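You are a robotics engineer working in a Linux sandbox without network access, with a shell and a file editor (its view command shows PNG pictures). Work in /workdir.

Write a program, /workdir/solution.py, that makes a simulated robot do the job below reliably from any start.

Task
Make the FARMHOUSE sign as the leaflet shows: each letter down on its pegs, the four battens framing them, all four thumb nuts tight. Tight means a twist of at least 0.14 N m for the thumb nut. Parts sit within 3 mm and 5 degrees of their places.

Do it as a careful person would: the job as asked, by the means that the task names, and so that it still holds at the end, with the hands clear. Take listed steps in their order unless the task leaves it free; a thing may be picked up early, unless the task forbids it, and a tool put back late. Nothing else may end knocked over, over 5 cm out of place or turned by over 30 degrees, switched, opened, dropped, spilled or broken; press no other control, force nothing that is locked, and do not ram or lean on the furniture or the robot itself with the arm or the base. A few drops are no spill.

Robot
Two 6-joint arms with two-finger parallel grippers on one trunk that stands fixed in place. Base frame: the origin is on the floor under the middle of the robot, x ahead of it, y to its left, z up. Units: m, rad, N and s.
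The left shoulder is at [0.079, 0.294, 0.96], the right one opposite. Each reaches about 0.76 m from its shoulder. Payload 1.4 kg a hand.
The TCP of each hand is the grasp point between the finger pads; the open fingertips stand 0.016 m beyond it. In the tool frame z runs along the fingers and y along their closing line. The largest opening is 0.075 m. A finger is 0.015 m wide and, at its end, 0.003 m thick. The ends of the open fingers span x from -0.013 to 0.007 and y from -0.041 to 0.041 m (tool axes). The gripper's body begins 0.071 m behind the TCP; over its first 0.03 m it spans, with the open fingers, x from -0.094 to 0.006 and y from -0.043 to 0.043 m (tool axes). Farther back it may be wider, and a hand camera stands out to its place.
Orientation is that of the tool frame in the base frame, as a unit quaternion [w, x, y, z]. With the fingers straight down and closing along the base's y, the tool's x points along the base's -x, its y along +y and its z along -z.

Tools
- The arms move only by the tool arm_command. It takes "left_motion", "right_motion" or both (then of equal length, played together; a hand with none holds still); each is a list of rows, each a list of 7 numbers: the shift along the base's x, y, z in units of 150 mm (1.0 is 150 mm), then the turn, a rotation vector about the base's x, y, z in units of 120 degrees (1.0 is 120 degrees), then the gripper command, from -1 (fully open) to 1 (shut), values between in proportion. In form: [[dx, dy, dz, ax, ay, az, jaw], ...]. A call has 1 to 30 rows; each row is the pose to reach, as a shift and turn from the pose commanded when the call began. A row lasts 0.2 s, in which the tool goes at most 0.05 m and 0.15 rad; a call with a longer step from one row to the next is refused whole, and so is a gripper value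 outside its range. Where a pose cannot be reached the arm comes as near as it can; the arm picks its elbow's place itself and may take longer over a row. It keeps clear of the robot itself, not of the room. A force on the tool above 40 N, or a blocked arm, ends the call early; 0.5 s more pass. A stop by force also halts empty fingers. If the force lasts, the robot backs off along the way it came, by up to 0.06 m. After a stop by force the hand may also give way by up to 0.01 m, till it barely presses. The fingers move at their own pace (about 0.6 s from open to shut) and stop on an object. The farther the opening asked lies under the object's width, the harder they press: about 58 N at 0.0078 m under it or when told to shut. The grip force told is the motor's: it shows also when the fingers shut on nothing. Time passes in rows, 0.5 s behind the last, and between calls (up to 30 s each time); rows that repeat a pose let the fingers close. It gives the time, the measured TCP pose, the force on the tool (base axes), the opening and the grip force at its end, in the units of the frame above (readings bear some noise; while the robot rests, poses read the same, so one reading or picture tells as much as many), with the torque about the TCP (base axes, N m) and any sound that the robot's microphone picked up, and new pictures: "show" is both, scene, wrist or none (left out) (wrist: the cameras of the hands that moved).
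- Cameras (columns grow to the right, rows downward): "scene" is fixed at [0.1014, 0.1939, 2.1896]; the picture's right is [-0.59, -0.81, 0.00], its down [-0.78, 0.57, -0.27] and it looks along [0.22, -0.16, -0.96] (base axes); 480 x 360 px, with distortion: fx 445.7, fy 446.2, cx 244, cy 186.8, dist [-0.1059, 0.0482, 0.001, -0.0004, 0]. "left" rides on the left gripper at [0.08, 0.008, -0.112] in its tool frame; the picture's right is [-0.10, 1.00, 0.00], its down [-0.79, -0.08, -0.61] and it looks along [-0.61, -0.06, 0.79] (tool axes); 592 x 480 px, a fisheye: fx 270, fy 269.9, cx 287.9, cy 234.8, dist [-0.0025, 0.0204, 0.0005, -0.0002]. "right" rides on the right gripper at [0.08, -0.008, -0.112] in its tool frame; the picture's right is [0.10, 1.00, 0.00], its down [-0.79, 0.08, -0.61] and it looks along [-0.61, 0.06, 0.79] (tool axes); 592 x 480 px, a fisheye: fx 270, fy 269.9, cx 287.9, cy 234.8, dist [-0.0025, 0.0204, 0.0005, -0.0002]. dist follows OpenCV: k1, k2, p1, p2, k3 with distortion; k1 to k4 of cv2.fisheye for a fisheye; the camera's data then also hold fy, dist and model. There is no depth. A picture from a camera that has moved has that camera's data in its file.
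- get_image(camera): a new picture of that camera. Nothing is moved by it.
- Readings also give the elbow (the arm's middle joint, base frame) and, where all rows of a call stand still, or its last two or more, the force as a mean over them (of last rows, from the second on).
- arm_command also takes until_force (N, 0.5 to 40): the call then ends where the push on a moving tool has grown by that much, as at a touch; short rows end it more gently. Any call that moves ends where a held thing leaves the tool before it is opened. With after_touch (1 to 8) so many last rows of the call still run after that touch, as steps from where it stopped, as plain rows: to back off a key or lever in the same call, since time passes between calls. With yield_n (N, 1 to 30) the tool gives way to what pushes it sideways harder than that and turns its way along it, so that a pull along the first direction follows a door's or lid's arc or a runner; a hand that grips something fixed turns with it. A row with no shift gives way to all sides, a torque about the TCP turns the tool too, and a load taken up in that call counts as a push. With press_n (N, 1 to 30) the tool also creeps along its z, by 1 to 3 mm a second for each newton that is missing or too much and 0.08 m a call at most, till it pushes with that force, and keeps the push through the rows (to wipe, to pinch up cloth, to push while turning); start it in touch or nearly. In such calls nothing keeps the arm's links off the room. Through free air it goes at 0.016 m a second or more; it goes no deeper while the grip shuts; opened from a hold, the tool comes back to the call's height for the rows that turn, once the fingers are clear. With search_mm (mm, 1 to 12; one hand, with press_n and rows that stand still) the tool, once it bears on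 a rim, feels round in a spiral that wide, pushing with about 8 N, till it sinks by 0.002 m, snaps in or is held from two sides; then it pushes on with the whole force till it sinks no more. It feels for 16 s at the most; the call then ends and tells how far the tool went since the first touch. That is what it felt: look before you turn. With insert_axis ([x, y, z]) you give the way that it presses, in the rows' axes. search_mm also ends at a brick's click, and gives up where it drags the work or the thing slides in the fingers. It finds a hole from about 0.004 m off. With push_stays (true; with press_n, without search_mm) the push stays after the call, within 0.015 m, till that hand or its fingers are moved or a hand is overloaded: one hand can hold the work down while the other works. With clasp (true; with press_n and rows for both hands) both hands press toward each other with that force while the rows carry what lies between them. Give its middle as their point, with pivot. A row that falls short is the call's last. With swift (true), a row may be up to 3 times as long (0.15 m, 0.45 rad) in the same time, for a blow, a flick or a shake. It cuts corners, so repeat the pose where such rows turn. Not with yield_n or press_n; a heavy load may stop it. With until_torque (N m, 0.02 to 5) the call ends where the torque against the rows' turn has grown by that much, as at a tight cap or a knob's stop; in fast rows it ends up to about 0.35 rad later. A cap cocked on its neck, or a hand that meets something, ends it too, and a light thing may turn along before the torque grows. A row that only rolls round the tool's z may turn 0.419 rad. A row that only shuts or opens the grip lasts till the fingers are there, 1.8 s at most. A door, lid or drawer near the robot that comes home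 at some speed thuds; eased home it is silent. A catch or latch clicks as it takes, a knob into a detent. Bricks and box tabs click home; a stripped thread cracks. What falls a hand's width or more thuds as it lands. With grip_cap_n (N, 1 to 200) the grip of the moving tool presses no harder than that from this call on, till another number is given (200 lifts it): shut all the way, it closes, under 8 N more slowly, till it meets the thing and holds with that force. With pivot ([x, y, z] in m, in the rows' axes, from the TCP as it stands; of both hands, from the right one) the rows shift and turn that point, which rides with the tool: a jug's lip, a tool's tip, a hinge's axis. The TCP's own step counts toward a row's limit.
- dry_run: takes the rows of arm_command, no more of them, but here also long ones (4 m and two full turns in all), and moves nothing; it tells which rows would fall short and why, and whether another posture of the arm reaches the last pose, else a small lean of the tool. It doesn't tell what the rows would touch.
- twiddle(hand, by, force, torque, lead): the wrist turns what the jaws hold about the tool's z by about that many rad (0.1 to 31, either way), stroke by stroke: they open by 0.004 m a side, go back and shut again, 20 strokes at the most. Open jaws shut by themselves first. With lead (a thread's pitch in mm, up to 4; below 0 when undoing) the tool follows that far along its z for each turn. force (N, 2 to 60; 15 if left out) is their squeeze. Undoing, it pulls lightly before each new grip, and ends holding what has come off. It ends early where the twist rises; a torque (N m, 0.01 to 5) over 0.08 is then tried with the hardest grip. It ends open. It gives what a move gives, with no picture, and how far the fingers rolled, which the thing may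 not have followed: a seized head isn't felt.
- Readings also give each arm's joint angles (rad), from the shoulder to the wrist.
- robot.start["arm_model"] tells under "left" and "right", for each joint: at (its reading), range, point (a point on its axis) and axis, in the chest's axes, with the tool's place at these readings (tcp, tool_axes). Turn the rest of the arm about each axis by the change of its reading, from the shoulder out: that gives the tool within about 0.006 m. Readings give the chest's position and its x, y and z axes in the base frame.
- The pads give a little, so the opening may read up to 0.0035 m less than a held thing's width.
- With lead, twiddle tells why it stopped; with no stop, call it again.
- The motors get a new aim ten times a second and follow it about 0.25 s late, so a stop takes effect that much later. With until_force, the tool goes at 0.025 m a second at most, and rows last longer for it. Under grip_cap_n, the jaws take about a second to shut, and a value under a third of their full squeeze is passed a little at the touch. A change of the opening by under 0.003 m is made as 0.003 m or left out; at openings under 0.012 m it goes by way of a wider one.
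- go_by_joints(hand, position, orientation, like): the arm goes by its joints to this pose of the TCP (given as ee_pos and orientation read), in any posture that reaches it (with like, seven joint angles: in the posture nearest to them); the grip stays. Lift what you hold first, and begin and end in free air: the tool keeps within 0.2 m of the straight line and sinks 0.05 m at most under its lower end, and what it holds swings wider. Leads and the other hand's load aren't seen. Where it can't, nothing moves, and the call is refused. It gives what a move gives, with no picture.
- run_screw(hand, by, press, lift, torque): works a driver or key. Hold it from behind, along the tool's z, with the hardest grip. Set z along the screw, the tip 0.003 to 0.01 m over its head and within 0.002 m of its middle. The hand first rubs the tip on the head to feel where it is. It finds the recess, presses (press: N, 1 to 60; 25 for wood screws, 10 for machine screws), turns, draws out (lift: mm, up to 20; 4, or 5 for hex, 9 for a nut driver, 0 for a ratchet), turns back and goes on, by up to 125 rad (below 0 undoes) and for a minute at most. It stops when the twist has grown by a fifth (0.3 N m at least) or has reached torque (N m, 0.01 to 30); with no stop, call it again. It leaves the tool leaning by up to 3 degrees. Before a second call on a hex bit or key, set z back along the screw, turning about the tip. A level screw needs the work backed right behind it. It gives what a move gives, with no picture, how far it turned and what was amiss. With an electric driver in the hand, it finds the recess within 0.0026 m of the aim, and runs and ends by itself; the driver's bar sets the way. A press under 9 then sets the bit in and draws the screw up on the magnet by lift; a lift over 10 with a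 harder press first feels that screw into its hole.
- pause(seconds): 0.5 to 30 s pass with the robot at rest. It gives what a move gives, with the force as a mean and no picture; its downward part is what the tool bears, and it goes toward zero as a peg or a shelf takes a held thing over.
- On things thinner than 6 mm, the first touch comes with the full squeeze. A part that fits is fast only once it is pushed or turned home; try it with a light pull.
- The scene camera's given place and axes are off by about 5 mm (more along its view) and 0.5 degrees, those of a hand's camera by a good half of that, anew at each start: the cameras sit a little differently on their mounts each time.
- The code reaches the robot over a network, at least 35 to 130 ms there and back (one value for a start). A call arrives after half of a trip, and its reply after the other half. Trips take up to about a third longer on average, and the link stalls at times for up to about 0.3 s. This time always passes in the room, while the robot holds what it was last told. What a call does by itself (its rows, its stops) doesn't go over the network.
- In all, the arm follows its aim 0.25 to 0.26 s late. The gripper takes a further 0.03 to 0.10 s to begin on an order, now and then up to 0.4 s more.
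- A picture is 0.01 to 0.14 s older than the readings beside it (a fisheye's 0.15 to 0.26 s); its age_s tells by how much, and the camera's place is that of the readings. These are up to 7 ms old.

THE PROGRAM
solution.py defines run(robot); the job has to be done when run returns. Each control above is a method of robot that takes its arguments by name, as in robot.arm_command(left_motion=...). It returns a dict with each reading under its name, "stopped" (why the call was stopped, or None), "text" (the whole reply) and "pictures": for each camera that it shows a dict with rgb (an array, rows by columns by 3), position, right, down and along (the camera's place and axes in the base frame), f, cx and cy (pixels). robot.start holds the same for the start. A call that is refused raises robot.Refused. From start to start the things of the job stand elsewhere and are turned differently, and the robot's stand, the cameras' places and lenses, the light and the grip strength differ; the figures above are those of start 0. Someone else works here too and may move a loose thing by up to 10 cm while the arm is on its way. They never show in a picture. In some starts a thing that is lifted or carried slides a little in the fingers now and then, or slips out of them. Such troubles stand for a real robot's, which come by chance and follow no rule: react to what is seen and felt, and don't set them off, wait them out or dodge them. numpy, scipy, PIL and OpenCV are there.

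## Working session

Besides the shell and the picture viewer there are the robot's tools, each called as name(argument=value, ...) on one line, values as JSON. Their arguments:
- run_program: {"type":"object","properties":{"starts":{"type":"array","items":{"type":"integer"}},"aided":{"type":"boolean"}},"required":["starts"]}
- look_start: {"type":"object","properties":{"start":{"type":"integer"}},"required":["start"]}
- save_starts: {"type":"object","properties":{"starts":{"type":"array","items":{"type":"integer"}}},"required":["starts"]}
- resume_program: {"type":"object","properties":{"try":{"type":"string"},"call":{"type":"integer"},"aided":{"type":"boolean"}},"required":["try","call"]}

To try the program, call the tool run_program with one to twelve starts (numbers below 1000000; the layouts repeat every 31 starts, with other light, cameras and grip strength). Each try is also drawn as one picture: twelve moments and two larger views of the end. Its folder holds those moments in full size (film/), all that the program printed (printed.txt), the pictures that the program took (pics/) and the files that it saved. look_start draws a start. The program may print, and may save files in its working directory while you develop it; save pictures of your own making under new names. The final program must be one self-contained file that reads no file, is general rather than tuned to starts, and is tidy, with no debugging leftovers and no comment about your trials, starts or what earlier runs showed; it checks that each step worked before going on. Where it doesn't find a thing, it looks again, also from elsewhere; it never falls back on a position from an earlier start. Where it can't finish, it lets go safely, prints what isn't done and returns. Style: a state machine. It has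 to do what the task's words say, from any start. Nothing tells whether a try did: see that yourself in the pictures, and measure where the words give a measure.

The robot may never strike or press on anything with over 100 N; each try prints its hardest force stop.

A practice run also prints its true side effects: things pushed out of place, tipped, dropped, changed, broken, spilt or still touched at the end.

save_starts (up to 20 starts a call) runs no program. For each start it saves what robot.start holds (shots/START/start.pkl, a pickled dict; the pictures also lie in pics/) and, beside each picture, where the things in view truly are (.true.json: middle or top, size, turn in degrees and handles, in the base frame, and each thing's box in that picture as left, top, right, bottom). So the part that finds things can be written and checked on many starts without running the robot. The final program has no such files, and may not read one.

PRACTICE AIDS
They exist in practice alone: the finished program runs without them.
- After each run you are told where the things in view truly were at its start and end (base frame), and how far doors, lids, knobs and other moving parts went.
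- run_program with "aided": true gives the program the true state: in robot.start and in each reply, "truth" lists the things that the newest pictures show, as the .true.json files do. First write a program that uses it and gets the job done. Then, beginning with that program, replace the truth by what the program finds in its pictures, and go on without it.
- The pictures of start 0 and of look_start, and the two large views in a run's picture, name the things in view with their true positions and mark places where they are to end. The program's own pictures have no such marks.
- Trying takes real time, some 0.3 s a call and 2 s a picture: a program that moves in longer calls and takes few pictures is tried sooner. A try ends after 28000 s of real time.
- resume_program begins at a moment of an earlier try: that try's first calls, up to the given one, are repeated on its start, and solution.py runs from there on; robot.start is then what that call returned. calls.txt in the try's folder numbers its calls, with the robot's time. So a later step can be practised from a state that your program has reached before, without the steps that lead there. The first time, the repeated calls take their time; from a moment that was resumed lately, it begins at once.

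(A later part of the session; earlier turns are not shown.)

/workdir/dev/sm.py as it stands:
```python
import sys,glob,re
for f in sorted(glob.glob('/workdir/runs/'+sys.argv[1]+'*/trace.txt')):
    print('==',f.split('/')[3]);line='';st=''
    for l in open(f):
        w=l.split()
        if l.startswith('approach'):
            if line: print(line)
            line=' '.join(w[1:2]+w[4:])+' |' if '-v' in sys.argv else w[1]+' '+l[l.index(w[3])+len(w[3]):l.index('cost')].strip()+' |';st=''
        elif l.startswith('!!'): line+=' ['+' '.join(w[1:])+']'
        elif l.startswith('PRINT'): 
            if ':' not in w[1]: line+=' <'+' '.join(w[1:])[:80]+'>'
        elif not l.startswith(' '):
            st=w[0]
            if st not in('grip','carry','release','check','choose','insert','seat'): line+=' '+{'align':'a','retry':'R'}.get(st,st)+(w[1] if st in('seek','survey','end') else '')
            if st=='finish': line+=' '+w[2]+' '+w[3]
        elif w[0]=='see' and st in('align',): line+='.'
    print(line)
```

run_program(starts=[125,131,132,134,135,139,140,145,146,148,152,154])

```text
start 125: the program ran to its end; ended at 1392 s after 884 calls; force stops 0; side effects: none; picture: runs/034_start125/film.png
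truly, at the start (base frame, m): short batten middle [0.492, 0.265, 0.747], turned -100.0 degrees; tin f letter middle [0.342, 0.033, 0.746], turned -88.0 degrees; tin a letter middle [0.345, 0.099, 0.746], turned -82.0 degrees; long batten middle [0.624, -0.143, 0.747], turned -90.0 degrees; tin r letter middle [0.356, 0.294, 0.746], turned -72.0 degrees; tin h letter middle [0.342, -0.05, 0.746], turned -85.0 degrees; short batten middle [0.467, -0.481, 0.747], turned 0.0 degrees; tin o letter middle [0.304, -0.331, 0.746], turned 52.0 degrees; tin u letter middle [0.352, -0.426, 0.746], turned 24.0 degrees; long batten middle [0.574, -0.123, 0.747], turned -90.0 degrees; tin s letter middle [0.305, -0.218, 0.746], turned 51.0 degrees; tin e letter middle [0.536, -0.568, 0.745], turned 157.0 degrees; tin m letter middle [0.342, -0.133, 0.746], turned -92.0 degrees; thumb nut middle [0.627, 0.231, 0.747], turned 45.0 degrees; thumb nut middle [0.637, -0.492, 0.747], turned -134.0 degrees; thumb nut middle [0.585, 0.255, 0.747], turned -25.0 degrees
truly, at the end (base frame, m): short batten middle [0.467, 0.157, 0.757], turned 180.0 degrees; tin f letter middle [0.466, 0.107, 0.756], turned -90.0 degrees; tin a letter middle [0.466, 0.047, 0.756], turned -90.0 degrees; long batten middle [0.408, -0.133, 0.757], turned -90.0 degrees; tin r letter middle [0.466, -0.013, 0.756], turned -90.0 degrees; tin h letter middle [0.465, -0.133, 0.756], turned -90.0 degrees; short batten middle [0.464, -0.423, 0.757], turned 0.0 degrees; tin o letter middle [0.465, -0.193, 0.756], turned 90.0 degrees; tin u letter middle [0.465, -0.253, 0.756], turned -90.0 degrees; long batten middle [0.522, -0.133, 0.757], turned -90.0 degrees; tin s letter middle [0.465, -0.313, 0.756],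 turned -90.0 degrees; tin e letter middle [0.464, -0.373, 0.756], turned -90.0 degrees; tin m letter middle [0.465, -0.073, 0.756], turned -90.0 degrees; thumb nut middle [0.524, 0.157, 0.775], turned -39.0 degrees; thumb nut middle [0.522, -0.423, 0.775], turned 135.0 degrees; thumb nut middle [0.41, 0.157, 0.775], turned -22.0 degrees

start 131: the program ran to its end; ended at 1471 s after 904 calls; force stops 0; side effects: none; picture: runs/034_start131/film.png
truly, at the start (base frame, m): short batten middle [0.294, 0.411, 0.745], turned -151.0 degrees; tin f letter middle [0.468, 0.38, 0.746], turned -132.0 degrees; tin a letter middle [0.256, 0.218, 0.746], turned -78.0 degrees; long batten middle [0.574, -0.043, 0.747], turned -90.0 degrees; tin r letter middle [0.292, 0.299, 0.746], turned -87.0 degrees; tin h letter middle [0.282, 0.097, 0.746], turned 158.0 degrees; short batten middle [0.409, -0.482, 0.745], turned -32.0 degrees; tin o letter middle [0.292, -0.199, 0.746], turned -95.0 degrees; tin u letter middle [0.278, -0.412, 0.746], turned 176.0 degrees; long batten middle [0.524, -0.023, 0.747], turned -90.0 degrees; tin s letter middle [0.247, -0.106, 0.745], turned 16.0 degrees; tin e letter middle [0.292, -0.282, 0.746], turned -88.0 degrees; tin m letter middle [0.257, -0.016, 0.746], turned -143.0 degrees; thumb nut middle [0.625, 0.277, 0.739], turned 142.0 degrees; thumb nut middle [0.669, -0.328, 0.739], turned -61.0 degrees; thumb nut middle [0.436, 0.31, 0.747], turned 65.0 degrees
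truly, at the end (base frame, m): short batten middle [0.413, 0.256, 0.757], turned 180.0 degrees; tin f letter middle [0.412, 0.205, 0.756], turned -90.0 degrees; tin a letter middle [0.412, 0.145, 0.756], turned -90.0 degrees; long batten middle [0.355, -0.035, 0.757], turned -90.0 degrees; tin r letter middle [0.412, 0.085, 0.756], turned -90.0 degrees; tin h letter middle [0.412, -0.035, 0.756], turned 90.0 degrees; short batten middle [0.412, -0.325, 0.757], turned 0.0 degrees; tin o letter middle [0.412, -0.095, 0.756], turned -90.0 degrees; tin u letter middle [0.412, -0.155, 0.756], turned -90.0 degrees; long batten middle [0.469, -0.034, 0.757], turned -90.0 degrees; tin s letter middle [0.412, -0.215, 0.756], turned 90.0 degrees; tin e letter middle [0.412, -0.274, 0.756], turned -90.0 degrees; tin m letter middle [0.412, 0.025, 0.756], turned -90.0 degrees; thumb nut middle [0.469, 0.255, 0.775], turned 117.0 degrees; thumb nut middle [0.468, -0.325, 0.775], turned -70.0 degrees; thumb nut middle [0.355, 0.255, 0.775], turned 57.0 degrees

start 132: the program ran to its end; ended at 1582 s after 937 calls; force stops 0; side effects: none; picture: runs/034_start132/film.png
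truly, at the start (base frame, m): short batten middle [0.65, 0.252, 0.745], turned -106.0 degrees; tin f letter middle [0.304, 0.121, 0.746], turned -18.0 degrees; tin a letter middle [0.302, 0.291, 0.746], turned 50.0 degrees; long batten middle [0.624, -0.143, 0.747], turned -90.0 degrees; tin r letter middle [0.413, 0.268, 0.746], turned 1.0 degrees; tin h letter middle [0.305, -0.218, 0.746], turned 137.0 degrees; short batten middle [0.461, -0.55, 0.747], turned -160.0 degrees; tin o letter middle [0.342, -0.299, 0.746], turned -95.0 degrees; tin u letter middle [0.303, -0.486, 0.746], turned 115.0 degrees; long batten middle [0.574, -0.123, 0.747], turned -90.0 degrees; tin s letter middle [0.297, -0.407, 0.745], turned 16.0 degrees; tin e letter middle [0.623, -0.549, 0.746], turned 171.0 degrees; tin m letter middle [0.342, -0.133, 0.746], turned -92.0 degrees; thumb nut middle [0.705, 0.161, 0.739], turned 75.0 degrees; thumb nut middle [0.749, -0.423, 0.739], turned 80.0 degrees; thumb nut middle [0.492, 0.289, 0.747], turned 4.0 degrees
truly, at the end (base frame, m): short batten middle [0.467, 0.159, 0.757], turned 0.0 degrees; tin f letter middle [0.467, 0.108, 0.756], turned -90.0 degrees; tin a letter middle [0.466, 0.048, 0.756], turned -91.0 degrees; long batten middle [0.409, -0.132, 0.757], turned -90.0 degrees; tin r letter middle [0.466, -0.012, 0.756], turned -90.0 degrees; tin h letter middle [0.466, -0.132, 0.756], turned 90.0 degrees; short batten middle [0.465, -0.422, 0.757], turned 180.0 degrees; tin o letter middle [0.465, -0.192, 0.756], turned -90.0 degrees; tin u letter middle [0.465, -0.252, 0.756], turned -90.0 degrees; long batten middle [0.523, -0.132, 0.757], turned -90.0 degrees; tin s letter middle [0.465, -0.312, 0.756], turned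 -90.0 degrees; tin e letter middle [0.465, -0.372, 0.756], turned -90.0 degrees; tin m letter middle [0.466, -0.072, 0.756], turned -90.0 degrees; thumb nut middle [0.524, 0.158, 0.775], turned -23.0 degrees; thumb nut middle [0.522, -0.422, 0.775], turned 96.0 degrees; thumb nut middle [0.41, 0.158, 0.775], turned 74.0 degrees

start 134: the program ran to its end; ended at 1516 s after 994 calls; force stops 0; side effects: none; picture: runs/034_start134/film.png
truly, at the start (base frame, m): short batten middle [0.532, 0.336, 0.739], turned -24.0 degrees; tin f letter middle [0.248, 0.302, 0.745], turned 44.0 degrees; tin a letter middle [0.24, 0.158, 0.746], turned -47.0 degrees; long batten middle [0.524, -0.143, 0.747], turned -90.0 degrees; tin r letter middle [0.377, 0.249, 0.746], turned -80.0 degrees; tin h letter middle [0.211, 0.018, 0.746], turned -159.0 degrees; short batten middle [0.337, -0.556, 0.747], turned 121.0 degrees; tin o letter middle [0.242, -0.299, 0.746], turned -95.0 degrees; tin u letter middle [0.242, -0.465, 0.746], turned -93.0 degrees; long batten middle [0.474, -0.123, 0.747], turned -90.0 degrees; tin s letter middle [0.242, -0.216, 0.746], turned -86.0 degrees; tin e letter middle [0.242, -0.382, 0.746], turned -88.0 degrees; tin m letter middle [0.242, -0.133, 0.746], turned -92.0 degrees; thumb nut middle [0.512, 0.229, 0.747], turned -154.0 degrees; thumb nut middle [0.598, -0.418, 0.739], turned 127.0 degrees; thumb nut middle [0.315, 0.314, 0.739], turned 144.0 degrees
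truly, at the end (base frame, m): short batten middle [0.363, 0.161, 0.757], turned 0.0 degrees; tin f letter middle [0.363, 0.111, 0.756], turned -90.0 degrees; tin a letter middle [0.363, 0.05, 0.756], turned -90.0 degrees; long batten middle [0.306, -0.129, 0.757], turned -90.0 degrees; tin r letter middle [0.363, -0.01, 0.756], turned -90.0 degrees; tin h letter middle [0.363, -0.13, 0.756], turned 90.0 degrees; short batten middle [0.362, -0.42, 0.757], turned -180.0 degrees; tin o letter middle [0.363, -0.189, 0.756], turned -90.0 degrees; tin u letter middle [0.363, -0.25, 0.756], turned -90.0 degrees; long batten middle [0.42, -0.129, 0.757], turned -90.0 degrees; tin s letter middle [0.363, -0.31, 0.756], turned -90.0 degrees; tin e letter middle [0.363, -0.37, 0.756], turned -90.0 degrees; tin m letter middle [0.363, -0.07, 0.756], turned -90.0 degrees; thumb nut middle [0.306, 0.161, 0.776], turned 138.0 degrees; thumb nut middle [0.306, -0.419, 0.776], turned 86.0 degrees; thumb nut middle [0.42, 0.161, 0.775], turned 71.0 degrees

start 135: the program ran to its end; ended at 1413 s after 867 calls; force stops 0; side effects: none; picture: runs/034_start135/film.png
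truly, at the start (base frame, m): short batten middle [0.474, 0.359, 0.747], turned 3.0 degrees; tin f letter middle [0.253, 0.139, 0.746], turned -122.0 degrees; tin a letter middle [0.3, 0.381, 0.746], turned 152.0 degrees; long batten middle [0.574, -0.043, 0.747], turned -90.0 degrees; tin r letter middle [0.276, 0.239, 0.746], turned 135.0 degrees; tin h letter middle [0.31, 0.061, 0.746], turned -171.0 degrees; short batten middle [0.415, -0.467, 0.746], turned -131.0 degrees; tin o letter middle [0.292, -0.199, 0.746], turned -95.0 degrees; tin u letter middle [0.3, -0.458, 0.746], turned 161.0 degrees; long batten middle [0.524, -0.023, 0.747], turned -90.0 degrees; tin s letter middle [0.292, -0.116, 0.746], turned -86.0 degrees; tin e letter middle [0.273, -0.317, 0.746], turned -13.0 degrees; tin m letter middle [0.292, -0.033, 0.746], turned -92.0 degrees; thumb nut middle [0.635, 0.292, 0.739], turned -168.0 degrees; thumb nut middle [0.715, -0.276, 0.739], turned -159.0 degrees; thumb nut middle [0.59, 0.416, 0.739], turned 51.0 degrees
truly, at the end (base frame, m): short batten middle [0.417, 0.257, 0.757], turned 0.0 degrees; tin f letter middle [0.416, 0.206, 0.756], turned -90.0 degrees; tin a letter middle [0.416, 0.146, 0.756], turned -90.0 degrees; long batten middle [0.358, -0.033, 0.757], turned -90.0 degrees; tin r letter middle [0.416, 0.086, 0.756], turned -90.0 degrees; tin h letter middle [0.416, -0.034, 0.756], turned 90.0 degrees; short batten middle [0.415, -0.325, 0.757], turned 180.0 degrees; tin o letter middle [0.415, -0.094, 0.756], turned -90.0 degrees; tin u letter middle [0.415, -0.154, 0.756], turned -90.0 degrees; long batten middle [0.473, -0.033, 0.757], turned -90.0 degrees; tin s letter middle [0.415, -0.214, 0.756], turned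 -91.0 degrees; tin e letter middle [0.415, -0.274, 0.756], turned -90.0 degrees; tin m letter middle [0.416, 0.026, 0.756], turned -90.0 degrees; thumb nut middle [0.359, 0.256, 0.775], turned 156.0 degrees; thumb nut middle [0.472, -0.324, 0.775], turned 22.0 degrees; thumb nut middle [0.473, 0.256, 0.775], turned 27.0 degrees

start 139: the program ran to its end; ended at 1373 s after 840 calls; force stops 1, the hardest at 40 N; side effects: none; picture: runs/034_start139/film.png
truly, at the start (base frame, m): short batten middle [0.283, 0.366, 0.747], turned -177.0 degrees; tin f letter middle [0.256, 0.13, 0.746], turned 107.0 degrees; tin a letter middle [0.254, 0.215, 0.746], turned 71.0 degrees; long batten middle [0.574, -0.043, 0.747], turned -90.0 degrees; tin r letter middle [0.258, 0.299, 0.746], turned -75.0 degrees; tin h letter middle [0.302, 0.038, 0.746], turned -178.0 degrees; short batten middle [0.528, -0.435, 0.747], turned 173.0 degrees; tin o letter middle [0.292, -0.199, 0.746], turned -95.0 degrees; tin u letter middle [0.363, -0.451, 0.746], turned 124.0 degrees; long batten middle [0.524, -0.023, 0.747], turned -90.0 degrees; tin s letter middle [0.292, -0.116, 0.746], turned -86.0 degrees; tin e letter middle [0.274, -0.278, 0.746], turned -133.0 degrees; tin m letter middle [0.292, -0.033, 0.746], turned -92.0 degrees; thumb nut middle [0.567, 0.323, 0.747], turned 126.0 degrees; thumb nut middle [0.703, -0.367, 0.739], turned -89.0 degrees; thumb nut middle [0.46, 0.388, 0.747], turned 38.0 degrees
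truly, at the end (base frame, m): short batten middle [0.416, 0.257, 0.757], turned 180.0 degrees; tin f letter middle [0.416, 0.208, 0.756], turned -91.0 degrees; tin a letter middle [0.416, 0.148, 0.756], turned -90.0 degrees; long batten middle [0.357, -0.032, 0.757], turned -90.0 degrees; tin r letter middle [0.415, 0.087, 0.756], turned -91.0 degrees; tin h letter middle [0.415, -0.033, 0.756], turned 90.0 degrees; short batten middle [0.413, -0.323, 0.757], turned 180.0 degrees; tin o letter middle [0.414, -0.093, 0.756], turned -90.0 degrees; tin u letter middle [0.415, -0.152, 0.756], turned -90.0 degrees; long batten middle [0.472, -0.033, 0.757], turned -90.0 degrees; tin s letter middle [0.414, -0.212, 0.756], turned -91.0 degrees; tin e letter middle [0.414, -0.273, 0.756], turned -91.0 degrees; tin m letter middle [0.415, 0.028, 0.756], turned -90.0 degrees; thumb nut middle [0.359, 0.258, 0.775], turned 92.0 degrees; thumb nut middle [0.47, -0.323, 0.775], turned -37.0 degrees; thumb nut middle [0.473, 0.257, 0.775], turned 106.0 degrees

start 140: the program ran to its end; ended at 693 s after 380 calls; force stops 0; side effects: none; picture: runs/034_start140/film.png
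truly, at the start (base frame, m): short batten middle [0.439, 0.363, 0.745], turned 100.0 degrees; tin f letter middle [0.351, 0.067, 0.746], turned 92.0 degrees; tin a letter middle [0.334, 0.2, 0.746], turned -92.0 degrees; long batten middle [0.624, -0.093, 0.747], turned -90.0 degrees; tin r letter middle [0.298, 0.27, 0.746], turned 178.0 degrees; tin h letter middle [0.342, 0.0, 0.746], turned -85.0 degrees; short batten middle [0.467, -0.431, 0.747], turned 0.0 degrees; tin o letter middle [0.33, -0.245, 0.746], turned -38.0 degrees; tin u letter middle [0.334, -0.338, 0.746], turned -149.0 degrees; long batten middle [0.574, -0.073, 0.747], turned -90.0 degrees; tin s letter middle [0.342, -0.166, 0.746], turned -86.0 degrees; tin e letter middle [0.405, -0.518, 0.745], turned 141.0 degrees; tin m letter middle [0.327, -0.084, 0.746], turned 174.0 degrees; thumb nut middle [0.749, 0.208, 0.739], turned -65.0 degrees; thumb nut middle [0.611, -0.443, 0.747], turned -156.0 degrees; thumb nut middle [0.386, 0.305, 0.747], turned 17.0 degrees
truly, at the end (base frame, m): short batten middle [0.439, 0.363, 0.745], turned 100.0 degrees; tin f letter middle [0.351, 0.067, 0.746], turned 92.0 degrees; tin a letter middle [0.334, 0.2, 0.746], turned -91.0 degrees; long batten middle [0.624, -0.093, 0.747], turned -90.0 degrees; tin r letter middle [0.342, 0.207, 0.762], turned -159.0 degrees; tin h letter middle [0.467, -0.083, 0.756], turned -90.0 degrees; short batten middle [0.467, -0.431, 0.747], turned 0.0 degrees; tin o letter middle [0.467, -0.143, 0.756], turned -90.0 degrees; tin u letter middle [0.334, -0.338, 0.746], turned -149.0 degrees; long batten middle [0.574, -0.073, 0.747], turned -90.0 degrees; tin s letter middle [0.342, -0.166, 0.746], turned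 -86.0 degrees; tin e letter middle [0.405, -0.518, 0.745], turned 141.0 degrees; tin m letter middle [0.467, -0.023, 0.756], turned -90.0 degrees; thumb nut middle [0.749, 0.208, 0.739], turned -65.0 degrees; thumb nut middle [0.611, -0.443, 0.747], turned -156.0 degrees; thumb nut middle [0.386, 0.305, 0.747], turned 17.0 degrees

start 145: the program ran to its end; ended at 1399 s after 870 calls; force stops 0; side effects: none; picture: runs/034_start145/film.png
truly, at the start (base frame, m): short batten middle [0.417, 0.315, 0.747], turned 0.0 degrees; tin f letter middle [0.292, 0.08, 0.746], turned 26.0 degrees; tin a letter middle [0.444, 0.378, 0.746], turned 55.0 degrees; long batten middle [0.574, -0.043, 0.747], turned -90.0 degrees; tin r letter middle [0.252, 0.308, 0.746], turned -20.0 degrees; tin h letter middle [0.282, 0.222, 0.746], turned -131.0 degrees; short batten middle [0.349, -0.469, 0.746], turned -52.0 degrees; tin o letter middle [0.271, -0.24, 0.746], turned 35.0 degrees; tin u letter middle [0.286, -0.325, 0.746], turned 92.0 degrees; long batten middle [0.524, -0.023, 0.747], turned -90.0 degrees; tin s letter middle [0.292, -0.116, 0.746], turned -86.0 degrees; tin e letter middle [0.458, -0.43, 0.746], turned -151.0 degrees; tin m letter middle [0.292, -0.033, 0.746], turned -92.0 degrees; thumb nut middle [0.584, 0.318, 0.747], turned -145.0 degrees; thumb nut middle [0.742, -0.291, 0.739], turned -143.0 degrees; thumb nut middle [0.582, 0.39, 0.747], turned 54.0 degrees
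truly, at the end (base frame, m): short batten middle [0.416, 0.258, 0.757], turned 1.0 degrees; tin f letter middle [0.416, 0.208, 0.756], turned -90.0 degrees; tin a letter middle [0.416, 0.148, 0.756], turned -91.0 degrees; long batten middle [0.359, -0.032, 0.757], turned -90.0 degrees; tin r letter middle [0.416, 0.088, 0.756], turned -90.0 degrees; tin h letter middle [0.416, -0.031, 0.756], turned -90.0 degrees; short batten middle [0.416, -0.322, 0.757], turned 0.0 degrees; tin o letter middle [0.416, -0.092, 0.756], turned 90.0 degrees; tin u letter middle [0.416, -0.152, 0.756], turned -90.0 degrees; long batten middle [0.474, -0.031, 0.757], turned -90.0 degrees; tin s letter middle [0.416, -0.212, 0.756], turned -90.0 degrees; tin e letter middle [0.416, -0.272, 0.756], turned -90.0 degrees; tin m letter middle [0.416, 0.028, 0.756], turned -90.0 degrees; thumb nut middle [0.473, 0.258, 0.775], turned 160.0 degrees; thumb nut middle [0.473, -0.322, 0.775], turned -39.0 degrees; thumb nut middle [0.359, 0.258, 0.775], turned 45.0 degrees

start 146: the program ran to its end; ended at 456 s after 346 calls; force stops 0; side effects: none; picture: runs/034_start146/film.png
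truly, at the start (base frame, m): short batten middle [0.387, 0.409, 0.745], turned -41.0 degrees; tin f letter middle [0.242, 0.133, 0.746], turned -88.0 degrees; tin a letter middle [0.206, 0.257, 0.746], turned -20.0 degrees; long batten middle [0.524, -0.043, 0.747], turned -90.0 degrees; tin r letter middle [0.235, 0.354, 0.746], turned 13.0 degrees; tin h letter middle [0.204, 0.049, 0.746], turned -165.0 degrees; short batten middle [0.518, -0.452, 0.747], turned 64.0 degrees; tin o letter middle [0.231, -0.234, 0.746], turned 120.0 degrees; tin u letter middle [0.43, -0.449, 0.746], turned 177.0 degrees; long batten middle [0.474, -0.023, 0.747], turned -90.0 degrees; tin s letter middle [0.213, -0.145, 0.746], turned -125.0 degrees; tin e letter middle [0.2, -0.444, 0.747], turned -15.0 degrees; tin m letter middle [0.242, -0.033, 0.746], turned -92.0 degrees; thumb nut middle [0.663, 0.294, 0.739], turned 57.0 degrees; thumb nut middle [0.572, -0.259, 0.739], turned -85.0 degrees; thumb nut middle [0.479, 0.395, 0.747], turned 104.0 degrees
truly, at the end (base frame, m): short batten middle [0.387, 0.41, 0.745], turned -41.0 degrees; tin f letter middle [0.367, 0.207, 0.756], turned -90.0 degrees; tin a letter middle [0.206, 0.257, 0.746], turned -20.0 degrees; long batten middle [0.524, -0.043, 0.747], turned -90.0 degrees; tin r letter middle [0.367, 0.087, 0.756], turned -90.0 degrees; tin h letter middle [0.204, 0.049, 0.746], turned -165.0 degrees; short batten middle [0.518, -0.452, 0.747], turned 64.0 degrees; tin o letter middle [0.367, -0.093, 0.756], turned 90.0 degrees; tin u letter middle [0.367, -0.153, 0.756], turned -90.0 degrees; long batten middle [0.474, -0.023, 0.747], turned -90.0 degrees; tin s letter middle [0.213, -0.145, 0.746], turned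 -125.0 degrees; tin e letter middle [0.2, -0.444, 0.747], turned -14.0 degrees; tin m letter middle [0.367, 0.027, 0.756], turned -90.0 degrees; thumb nut middle [0.663, 0.294, 0.739], turned 57.0 degrees; thumb nut middle [0.572, -0.259, 0.739], turned -85.0 degrees; thumb nut middle [0.479, 0.395, 0.747], turned 104.0 degrees

start 148: the program ran to its end; ended at 1477 s after 906 calls; force stops 0; side effects: none; picture: runs/034_start148/film.png
truly, at the start (base frame, m): short batten middle [0.467, 0.315, 0.747], turned 0.0 degrees; tin f letter middle [0.325, 0.344, 0.746], turned 179.0 degrees; tin a letter middle [0.343, 0.147, 0.746], turned -14.0 degrees; long batten middle [0.624, -0.043, 0.747], turned -90.0 degrees; tin r letter middle [0.491, 0.386, 0.746], turned -30.0 degrees; tin h letter middle [0.342, 0.05, 0.746], turned -85.0 degrees; short batten middle [0.467, -0.381, 0.747], turned 0.0 degrees; tin o letter middle [0.323, -0.355, 0.746], turned -111.0 degrees; tin u letter middle [0.332, -0.442, 0.746], turned 7.0 degrees; long batten middle [0.574, -0.023, 0.747], turned -90.0 degrees; tin s letter middle [0.342, -0.116, 0.746], turned -86.0 degrees; tin e letter middle [0.331, -0.197, 0.746], turned -118.0 degrees; tin m letter middle [0.314, -0.029, 0.746], turned 71.0 degrees; thumb nut middle [0.668, 0.169, 0.739], turned -157.0 degrees; thumb nut middle [0.709, -0.342, 0.739], turned 129.0 degrees; thumb nut middle [0.632, 0.39, 0.747], turned 35.0 degrees
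truly, at the end (base frame, m): short batten middle [0.463, 0.259, 0.757], turned 0.0 degrees; tin f letter middle [0.463, 0.208, 0.756], turned -90.0 degrees; tin a letter middle [0.463, 0.148, 0.756], turned -91.0 degrees; long batten middle [0.407, -0.031, 0.757], turned -90.0 degrees; tin r letter middle [0.463, 0.089, 0.756], turned -90.0 degrees; tin h letter middle [0.463, -0.032, 0.756], turned -90.0 degrees; short batten middle [0.464, -0.321, 0.757], turned 0.0 degrees; tin o letter middle [0.463, -0.091, 0.756], turned -90.0 degrees; tin u letter middle [0.463, -0.151, 0.756], turned -90.0 degrees; long batten middle [0.52, -0.031, 0.757], turned -90.0 degrees; tin s letter middle [0.463, -0.211, 0.756], turned -90.0 degrees; tin e letter middle [0.463, -0.271, 0.756], turned -90.0 degrees; tin m letter middle [0.463, 0.028, 0.756], turned -91.0 degrees; thumb nut middle [0.406, 0.258, 0.775], turned -46.0 degrees; thumb nut middle [0.406, -0.322, 0.775], turned 145.0 degrees; thumb nut middle [0.52, 0.258, 0.775], turned 17.0 degrees

start 152: the program ran to its end; ended at 1458 s after 910 calls; force stops 0; side effects: none; picture: runs/034_start152/film.png
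truly, at the start (base frame, m): short batten middle [0.436, 0.29, 0.747], turned -70.0 degrees; tin f letter middle [0.236, 0.027, 0.742], turned -134.0 degrees; tin a letter middle [0.259, 0.186, 0.746], turned 166.0 degrees; long batten middle [0.574, -0.143, 0.747], turned -90.0 degrees; tin r letter middle [0.334, 0.313, 0.743], turned -111.0 degrees; tin h letter middle [0.292, -0.05, 0.746], turned -85.0 degrees; short batten middle [0.389, -0.526, 0.747], turned -48.0 degrees; tin o letter middle [0.292, -0.299, 0.746], turned -95.0 degrees; tin u letter middle [0.251, -0.482, 0.746], turned 91.0 degrees; long batten middle [0.524, -0.123, 0.747], turned -90.0 degrees; tin s letter middle [0.252, -0.208, 0.746], turned -2.0 degrees; tin e letter middle [0.292, -0.382, 0.746], turned -88.0 degrees; tin m letter middle [0.292, -0.133, 0.746], turned -92.0 degrees; thumb nut middle [0.721, 0.208, 0.739], turned 156.0 degrees; thumb nut middle [0.543, 0.293, 0.747], turned -7.0 degrees; thumb nut middle [0.482, -0.544, 0.747], turned 92.0 degrees
truly, at the end (base frame, m): short batten middle [0.415, 0.158, 0.757], turned 0.0 degrees; tin f letter middle [0.415, 0.107, 0.756], turned -90.0 degrees; tin a letter middle [0.415, 0.047, 0.756], turned -91.0 degrees; long batten middle [0.358, -0.132, 0.757], turned -90.0 degrees; tin r letter middle [0.415, -0.012, 0.756], turned -90.0 degrees; tin h letter middle [0.415, -0.133, 0.756], turned -90.0 degrees; short batten middle [0.416, -0.423, 0.757], turned 0.0 degrees; tin o letter middle [0.415, -0.192, 0.756], turned -90.0 degrees; tin u letter middle [0.415, -0.253, 0.756], turned -90.0 degrees; long batten middle [0.472, -0.132, 0.757], turned -90.0 degrees; tin s letter middle [0.415, -0.313, 0.756],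 turned -90.0 degrees; tin e letter middle [0.415, -0.372, 0.756], turned -90.0 degrees; tin m letter middle [0.415, -0.073, 0.756], turned -90.0 degrees; thumb nut middle [0.472, 0.157, 0.775], turned 112.0 degrees; thumb nut middle [0.472, -0.423, 0.775], turned -132.0 degrees; thumb nut middle [0.358, 0.157, 0.775], turned 101.0 degrees

start 154: the program ran to its end; ended at 1523 s after 899 calls; force stops 0; side effects: none; picture: runs/034_start154/film.png
truly, at the start (base frame, m): short batten middle [0.417, 0.365, 0.747], turned 0.0 degrees; tin f letter middle [0.376, 0.431, 0.746], turned 94.0 degrees; tin a letter middle [0.261, 0.243, 0.746], turned -122.0 degrees; long batten middle [0.574, 0.007, 0.747], turned -90.0 degrees; tin r letter middle [0.29, 0.373, 0.746], turned -113.0 degrees; tin h letter middle [0.292, 0.1, 0.746], turned -85.0 degrees; short batten middle [0.489, -0.423, 0.746], turned -134.0 degrees; tin o letter middle [0.281, -0.169, 0.746], turned 43.0 degrees; tin u letter middle [0.257, -0.274, 0.746], turned 22.0 degrees; long batten middle [0.524, 0.027, 0.747], turned -90.0 degrees; tin s letter middle [0.292, -0.066, 0.746], turned -86.0 degrees; tin e letter middle [0.322, -0.426, 0.743], turned 165.0 degrees; tin m letter middle [0.292, 0.017, 0.746], turned -92.0 degrees; thumb nut middle [0.614, 0.09, 0.739], turned -14.0 degrees; thumb nut middle [0.622, -0.147, 0.739], turned -140.0 degrees; thumb nut middle [0.512, 0.433, 0.747], turned -84.0 degrees
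truly, at the end (base frame, m): short batten middle [0.417, 0.307, 0.757], turned 1.0 degrees; tin f letter middle [0.417, 0.258, 0.756], turned -90.0 degrees; tin a letter middle [0.417, 0.197, 0.756], turned -90.0 degrees; long batten middle [0.359, 0.017, 0.757], turned -90.0 degrees; tin r letter middle [0.417, 0.137, 0.756], turned -90.0 degrees; tin h letter middle [0.417, 0.018, 0.756], turned -90.0 degrees; short batten middle [0.416, -0.273, 0.757], turned -180.0 degrees; tin o letter middle [0.416, -0.043, 0.756], turned 90.0 degrees; tin u letter middle [0.416, -0.103, 0.756], turned -90.0 degrees; long batten middle [0.474, 0.018, 0.757], turned -90.0 degrees; tin s letter middle [0.416, -0.162, 0.756], turned -90.0 degrees; tin e letter middle [0.416, -0.222, 0.756], turned -90.0 degrees; tin m letter middle [0.417, 0.078, 0.756], turned -90.0 degrees; thumb nut middle [0.474, 0.307, 0.775], turned 26.0 degrees; thumb nut middle [0.359, -0.272, 0.775], turned -142.0 degrees; thumb nut middle [0.36, 0.308, 0.775], turned 165.0 degrees
```

```bash
cd /workdir; python3 dev/sm.py 034 | cut -c1-420
```

```text
== 034_start125
 wake calibrate survey25 vet
57 H | a... vet
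82 M | a. vet
103 O | a..... vet
133 R | a.... vet
160 A | a.... vet
188 S | a... vet
215 F | a... vet
241 E | a... vet
268 U stop | lay_down vet
291 U | a....... R a.... seek332 survey332 vet
354 short batten | a..... R a... R a.. vet
399 short batten | a..... R a.... vet
444 long batten | a........ interlock vet
486 long batten | a.......... interlock choose_nut inspect choose_nut vet
538 thumb nut | a... engage start_thread run_down choose_nut inspect choose_nut inspect choose_nut vet
583 thumb nut | a... engage start_thread run_down choose_nut vet
619 thumb nut stop | lay_down choose_nut inspect choose_nut vet
646 thumb nut stop | lay_down choose_nut inspect choose_nut vet
671 thumb nut | a... engage start_thread run_down choose_nut inspect choose_nut vet
715 thumb nut | a.... engage start_thread run_down tighten [Trouble the move ended early: stopped in row 25 (left hand): the held thing left the tool; the commanded pose is now the measured one 755] recover let_go tighten tighten tighten tighten tighten tighten tighten tighten tighten finish t1388 rt5606 <The sign is finished.> end884
== 034_start131
 wake calibrate survey26 vet
53 M | a... vet
79 O | a... vet
105 R | a.. vet
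129 U | a.... R a... vet
166 A | a..... vet
195 F | a... vet
223 E | a... vet vet vet vet vet vet vet vet vet vet vet vet
260 S stop | [Trouble the move ended early: out of reach 261] recover let_go vet vet vet
271 S stop | [Trouble the move ended early: out of reach 274] recover let_go vet drag [Lost the H does not show where it should be 283] recover let_go seek286 survey292 vet
313 H | a...... vet
345 S | a.. vet
368 short batten | a..... vet
399 short batten | a... vet
429 long batten | a.... R a... interlock vet
475 long batten | a.......... R a............ R a...... R a...... interlock choose_nut inspect choose_nut vet
571 thumb nut | a... engage start_thread run_down choose_nut inspect choose_nut vet
614 thumb nut | a.. engage start_thread run_down choose_nut inspect choose_nut vet
656 thumb nut stop | lay_down choose_nut inspect choose_nut vet
681 thumb nut | a.... engage start_thread run_down choose_nut inspect choose_nut vet
722 thumb nut stop | lay_down choose_nut inspect choose_nut vet
753 thumb nut | a.... engage start_thread run_down tighten tighten tighten tighten tighten tighten tighten tighten tighten finish t1467 rt5326 <The sign is finished.> end904
== 034_start132
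 wake calibrate survey26 vet
56 H | a... vet
81 M | a.. vet
104 O | a... vet
130 R | a....... vet
165 U | a.... R a.... R a..... R a..... R a.. R a... R a... R a.. R [Trouble the U does not go onto its pins 257] recover put_back let_go seek264 vet
271 U | a... [Lost the U does not show where it should be 288] recover put_back let_go seek295 vet
303 A | a.. vet
328 S | a.... vet
355 F | a... vet
382 U stop | lay_down vet
406 U | a... vet
432 E | a.... vet
461 short batten | a... vet
487 short batten | a.. vet
520 long batten | a.............. interlock vet
571 long batten | a........ interlock choose_nut inspect choose_nut vet
620 thumb nut | a.. engage start_thread run_down choose_nut inspect choose_nut vet
657 thumb nut | a... engage start_thread run_down choose_nut inspect choose_nut vet
698 thumb nut stop | lay_down choose_nut drag seek727 choose_nut inspect choose_nut vet
736 thumb nut stop | lay_down choose_nut inspect choose_nut vet
765 thumb nut | a.. engage R a... engage R a... engage start_thread run_down choose_nut inspect choose_nut vet
827 thumb nut | a... engage start_thread run_down tighten tighten tighten tighten tighten end937
== 034_start134
 wake calibrate survey30 vet vet vet vet
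64 H | a.... vet
94 M | a... vet
120 O | a... R a..... vet
160 R | a...... vet
192 U | [Lost the U does not show where it should be 195] recover let_go seek196 vet
202 U | a... [Lost the U does not show where it should be 217] recover put_back let_go seek223 vet
229 U | a...... vet vet vet vet
266 A | a... vet
292 S | a.. vet
316 F | a.. vet
341 E | a.. seek360 survey360 vet
387 short batten | a... vet
414 short batten | a...... vet
450 long batten | a...... R a.. interlock vet
493 long batten | [Trouble the long batten lies otherwise than planned 497] recover let_go vet
507 long batten | a.......... R a..... R a....... R a... R a.... R a.. R a...... R a..... R [Trouble the long batten does not go onto its pins 617] recover put_back let_go seek626 vet
638 long batten | a.... R a.. R a.... R a.. R a.. R a.. R a.. R a... [Lost the long batten does not show where it should be 706] recover put_back let_go seek715 vet
727 long batten | a...... R a... R a.. R a... R a... interlock choose_nut inspect choose_nut vet
800 thumb nut | a.. engage start_thread run_down choose_nut inspect choose_nut vet
839 thumb nut | a.. engage start_thread run_down choose_nut inspect choose_nut vet
881 thumb nut | a... engage start_thread run_down choose_nut inspect choose_nut vet
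920 thumb nut stop | lay_down choose_nut inspect choose_nut vet
945 thumb nut | a.. engage start_thread run_down tighten tighten end994
== 034_start135
 wake calibrate survey26 vet
57 H | a.... vet
86 M | a.. vet
110 O | a...... vet
142 R | a... vet
169 U | a... vet
197 A | a.. vet
223 S | a.... vet
251 F | a.... vet
281 E | [Lost the E does not show where it should be 284] recover let_go seek285 vet
291 E | a.. seek310 survey310 seek363 survey363 vet
377 short batten | a.... vet
405 short batten | a... vet
434 long batten | a.... interlock vet
480 long batten | [Trouble the long batten lies otherwise than planned 487] recover let_go vet
497 long batten | a........ interlock choose_nut inspect choose_nut vet
540 thumb nut | a.. engage R a... engage start_thread run_down choose_nut inspect choose_nut vet
587 thumb nut stop | lay_down choose_nut inspect choose_nut vet
612 thumb nut | a... engage start_thread run_down choose_nut inspect choose_nut vet
649 thumb nut | a... engage start_thread run_down choose_nut inspect choose_nut vet
690 thumb nut stop | lay_down choose_nut inspect choose_nut vet
717 thumb nut | a... engage start_thread run_down tighten tighten tighten tighten tighten tighten tighten tighten tighten finish t1410 rt4891 <The sign is finished.> end867
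== 034_start139
 wake calibrate survey26 vet
53 H | a... vet
79 M | a.... vet
107 O | [Lost the O does not show where it should be 110] recover let_go seek111 vet
117 O | a... vet
143 R | a... vet
169 U | a.... R a.. vet
206 A | a... vet
235 S | a.... vet
264 F | a... vet
291 E | a... vet
316 short batten | a.. vet
342 short batten | a... vet
371 long batten | a.... R a....... interlock [Trouble the move ended early: stopped in row 12 (right hand): the force on the tool passed its limit at 40 N (the readings are from after the stop); the commanded pose is now the measured one 410] recover put_back let_go seek423 vet
441 long batten | a...... interlock vet
480 long batten | [Trouble the long batten lies otherwise than planned 484] recover let_go vet
494 long batten | a...... interlock choose_nut inspect choose_nut vet
532 thumb nut | a.... engage start_thread run_down choose_nut inspect choose_nut vet choose_nut vet
573 thumb nut | a.. engage start_thread run_down choose_nut inspect choose_nut vet
614 thumb nut | a.. engage start_thread run_down choose_nut inspect choose_nut vet
650 thumb nut stop | lay_down choose_nut inspect choose_nut vet
680 thumb nut | a.... engage R a.. engage start_thread run_down tighten tighten tighten tighten tighten tighten tighten tighten tighten finish t1369 rt5061 <The sign is finished.> end840
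== 034_start140
 wake calibrate survey26 vet
56 H | a...... vet
87 M | a.. vet
110 O | a... vet
136 R | [Lost the R does not show where it should be 145] recover put_back let_go seek151 vet
158 R | [Trouble the move ended early: stopped in row 8 (left hand): the held thing left the tool; the commanded pose is now the measured one 168] recover let_go seek170 survey179 seek229 survey229 seek281 survey281 seek330 survey330 finish t688 rt1399 <Not done: F, A, R, U, S, E, short batten, short batten, long batten, long batten> end380
== 034_start145
 wake calibrate survey26 vet
56 H | a.... vet
85 M | a..... vet
115 O | a.... vet
143 R | a.... vet
171 A | a... R a... vet
209 S | a.. vet
234 F | a... vet
263 E | a.. vet
286 U stop | lay_down vet
308 U | a.... seek333 survey333 vet
344 short batten | a... vet
370 short batten | a... vet
399 long batten | a.... interlock vet
442 long batten | a........ interlock choose_nut inspect choose_nut vet
488 thumb nut | a... engage start_thread run_down choose_nut inspect choose_nut vet choose_nut vet choose_nut vet choose_nut vet
539 thumb nut stop | lay_down choose_nut inspect choose_nut vet
571 thumb nut | a...... engage start_thread run_down choose_nut inspect choose_nut inspect choose_nut vet
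622 thumb nut | a..... engage R a... engage start_thread run_down choose_nut vet
674 thumb nut stop | lay_down choose_nut inspect choose_nut vet
704 thumb nut | a... engage start_thread run_down tighten tighten [Trouble the move ended early: out of reach 764] recover let_go tighten tighten tighten tighten tighten tighten tighten tighten finish t1395 rt5494 <The sign is finished.> end870
== 034_start146
 wake calibrate survey26 vet vet vet
58 M | a... vet
84 O | a... vet
110 R | a.... vet
139 U | a... vet
166 F | a.. [Lost the F does not show where it should be 179] recover put_back let_go seek185 vet
191 F | a... vet
218 E | [Lost the E does not show where it should be 221] recover let_go seek222 vet
228 E | [Lost the E does not show where it should be 231] recover let_go seek232 vet
238 E | [Lost the E does not show where it should be 241] recover let_go seek242 vet
248 E | [Lost the E does not show where it should be 251] recover let_go seek252 vet
258 E | [Lost the E does not show where it should be 261] recover let_go seek262 vet
268 E | [Lost the E does not show where it should be 271] recover let_go seek272 vet
278 E | [Lost the E does not show where it should be 281] recover let_go seek282 vet
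288 E | [Lost the E does not show where it should be 291] recover let_go seek292 vet
298 E | [Lost the E does not show where it should be 303] recover let_go seek304 vet vet
311 E | [Lost the E does not show where it should be 314] recover let_go seek315 vet
321 E | [Lost the E does not show where it should be 324] recover let_go seek325 vet
331 E | [Lost the E does not show where it should be 334] recover let_go seek335 vet
341 E | [Lost the E does not show where it should be 344] recover let_go finish t454 rt1149 <Not done: A, H, S, E, short batten, short batten, long batten, long batten, thum> end346
== 034_start148
 wake calibrate survey26 vet
56 H | a..... vet
86 M | a.. vet
113 O | a.. R a.. R a.. vet
151 R | a... vet
176 A | a.. vet
201 S | a..... vet
231 F | a... vet
257 E | a.. vet
280 U stop | lay_down vet vet vet
305 U | a... seek328 survey328 vet
339 short batten | a.... R a.. R a.. vet
379 short batten | a... R a... R a.... vet
426 long batten | a........ R a.. interlock vet
476 long batten | a...... interlock choose_nut inspect choose_nut vet
532 thumb nut stop | lay_down choose_nut inspect choose_nut vet
559 thumb nut | a.. engage start_thread run_down choose_nut inspect choose_nut vet
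594 thumb nut | a... engage start_thread run_down choose_nut inspect choose_nut vet
636 thumb nut stop | lay_down choose_nut inspect choose_nut vet
666 thumb nut | a... engage start_thread run_down choose_nut inspect choose_nut vet
712 thumb nut stop | lay_down choose_nut inspect choose_nut vet
739 thumb nut | a..... engage start_thread run_down tighten tighten [Trouble the move ended early: stopped in row 25 (left hand): the held thing left the tool; the commanded pose is now the measured one 803] recover let_go tighten tighten tighten [Trouble the move ended early: out of reach 847] recover let_go tighten tighten tighten tighten tighten tighten finish t1474 rt5516 <The sign is finished.> end906
== 034_start152
 wake calibrate survey26 vet
55 H | a.... vet
82 M | [Lost the M does not show where it should be 85] recover let_go seek86 vet
94 M | a... vet
119 O | a.. vet
143 R | a.. vet
169 S | a... vet
194 E | a... vet
219 U stop | lay_down vet vet vet vet vet
245 U | a..... R a... vet
287 A | [Trouble the move ended early: stopped in row 5 (left hand): the held thing left the tool; the commanded pose is now the measured one 295] recover let_go seek300 vet
306 A stop | lay_down vet
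329 A | a... vet vet vet vet vet
361 F stop | lay_down vet
386 F | a... vet
414 short batten | a.... vet
442 short batten | a... vet
471 long batten | a............ interlock vet
517 long batten | a.... R a.. R a.. interlock choose_nut inspect choose_nut vet
578 thumb nut | a.. engage start_thread run_down choose_nut inspect choose_nut vet
621 thumb nut | a... engage start_thread run_down choose_nut inspect choose_nut vet
664 thumb nut stop | lay_down choose_nut inspect choose_nut inspect choose_nut vet
694 thumb nut | a..... engage start_thread run_down choose_nut vet
734 thumb nut stop | lay_down choose_nut inspect choose_nut vet
762 thumb nut | a.. engage start_thread run_down tighten tighten tighten tighten tighten tighten tighten tighten tighten finish t1454 rt5499 <The sign is finished.> end910
== 034_start154
 wake calibrate survey26 vet
55 H | a... vet
80 M | a... vet
106 O | a.... vet
134 R | a.... vet
161 A | a... vet
188 S | a.. vet
212 F | a.... vet
241 E | a.. vet
265 U | a... vet
292 short batten | a... R a... R a... vet
334 short batten | a.... vet
365 long batten | a.......... R a....... R a.. interlock vet
431 long batten | a.... R a.. R a.. interlock seek477 survey477 choose_nut inspect choose_nut vet
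514 thumb nut | a... engage start_thread run_down choose_nut inspect choose_nut vet
554 thumb nut stop | lay_down choose_nut inspect choose_nut vet
589 thumb nut stop | lay_down choose_nut inspect choose_nut vet
616 thumb nut stop | lay_down choose_nut inspect choose_nut vet
648 thumb nut | a... engage start_thread run_down choose_nut inspect choose_nut vet
687 thumb nut | a.. engage start_thread run_down choose_nut inspect choose_nut vet
725 thumb nut stop | lay_down choose_nut inspect choose_nut vet
752 thumb nut | a.. engage start_thread run_down tighten tighten tighten tighten tighten tighten tighten tighten tighten finish t1520 rt5493 <The sign is finished.> end899
```

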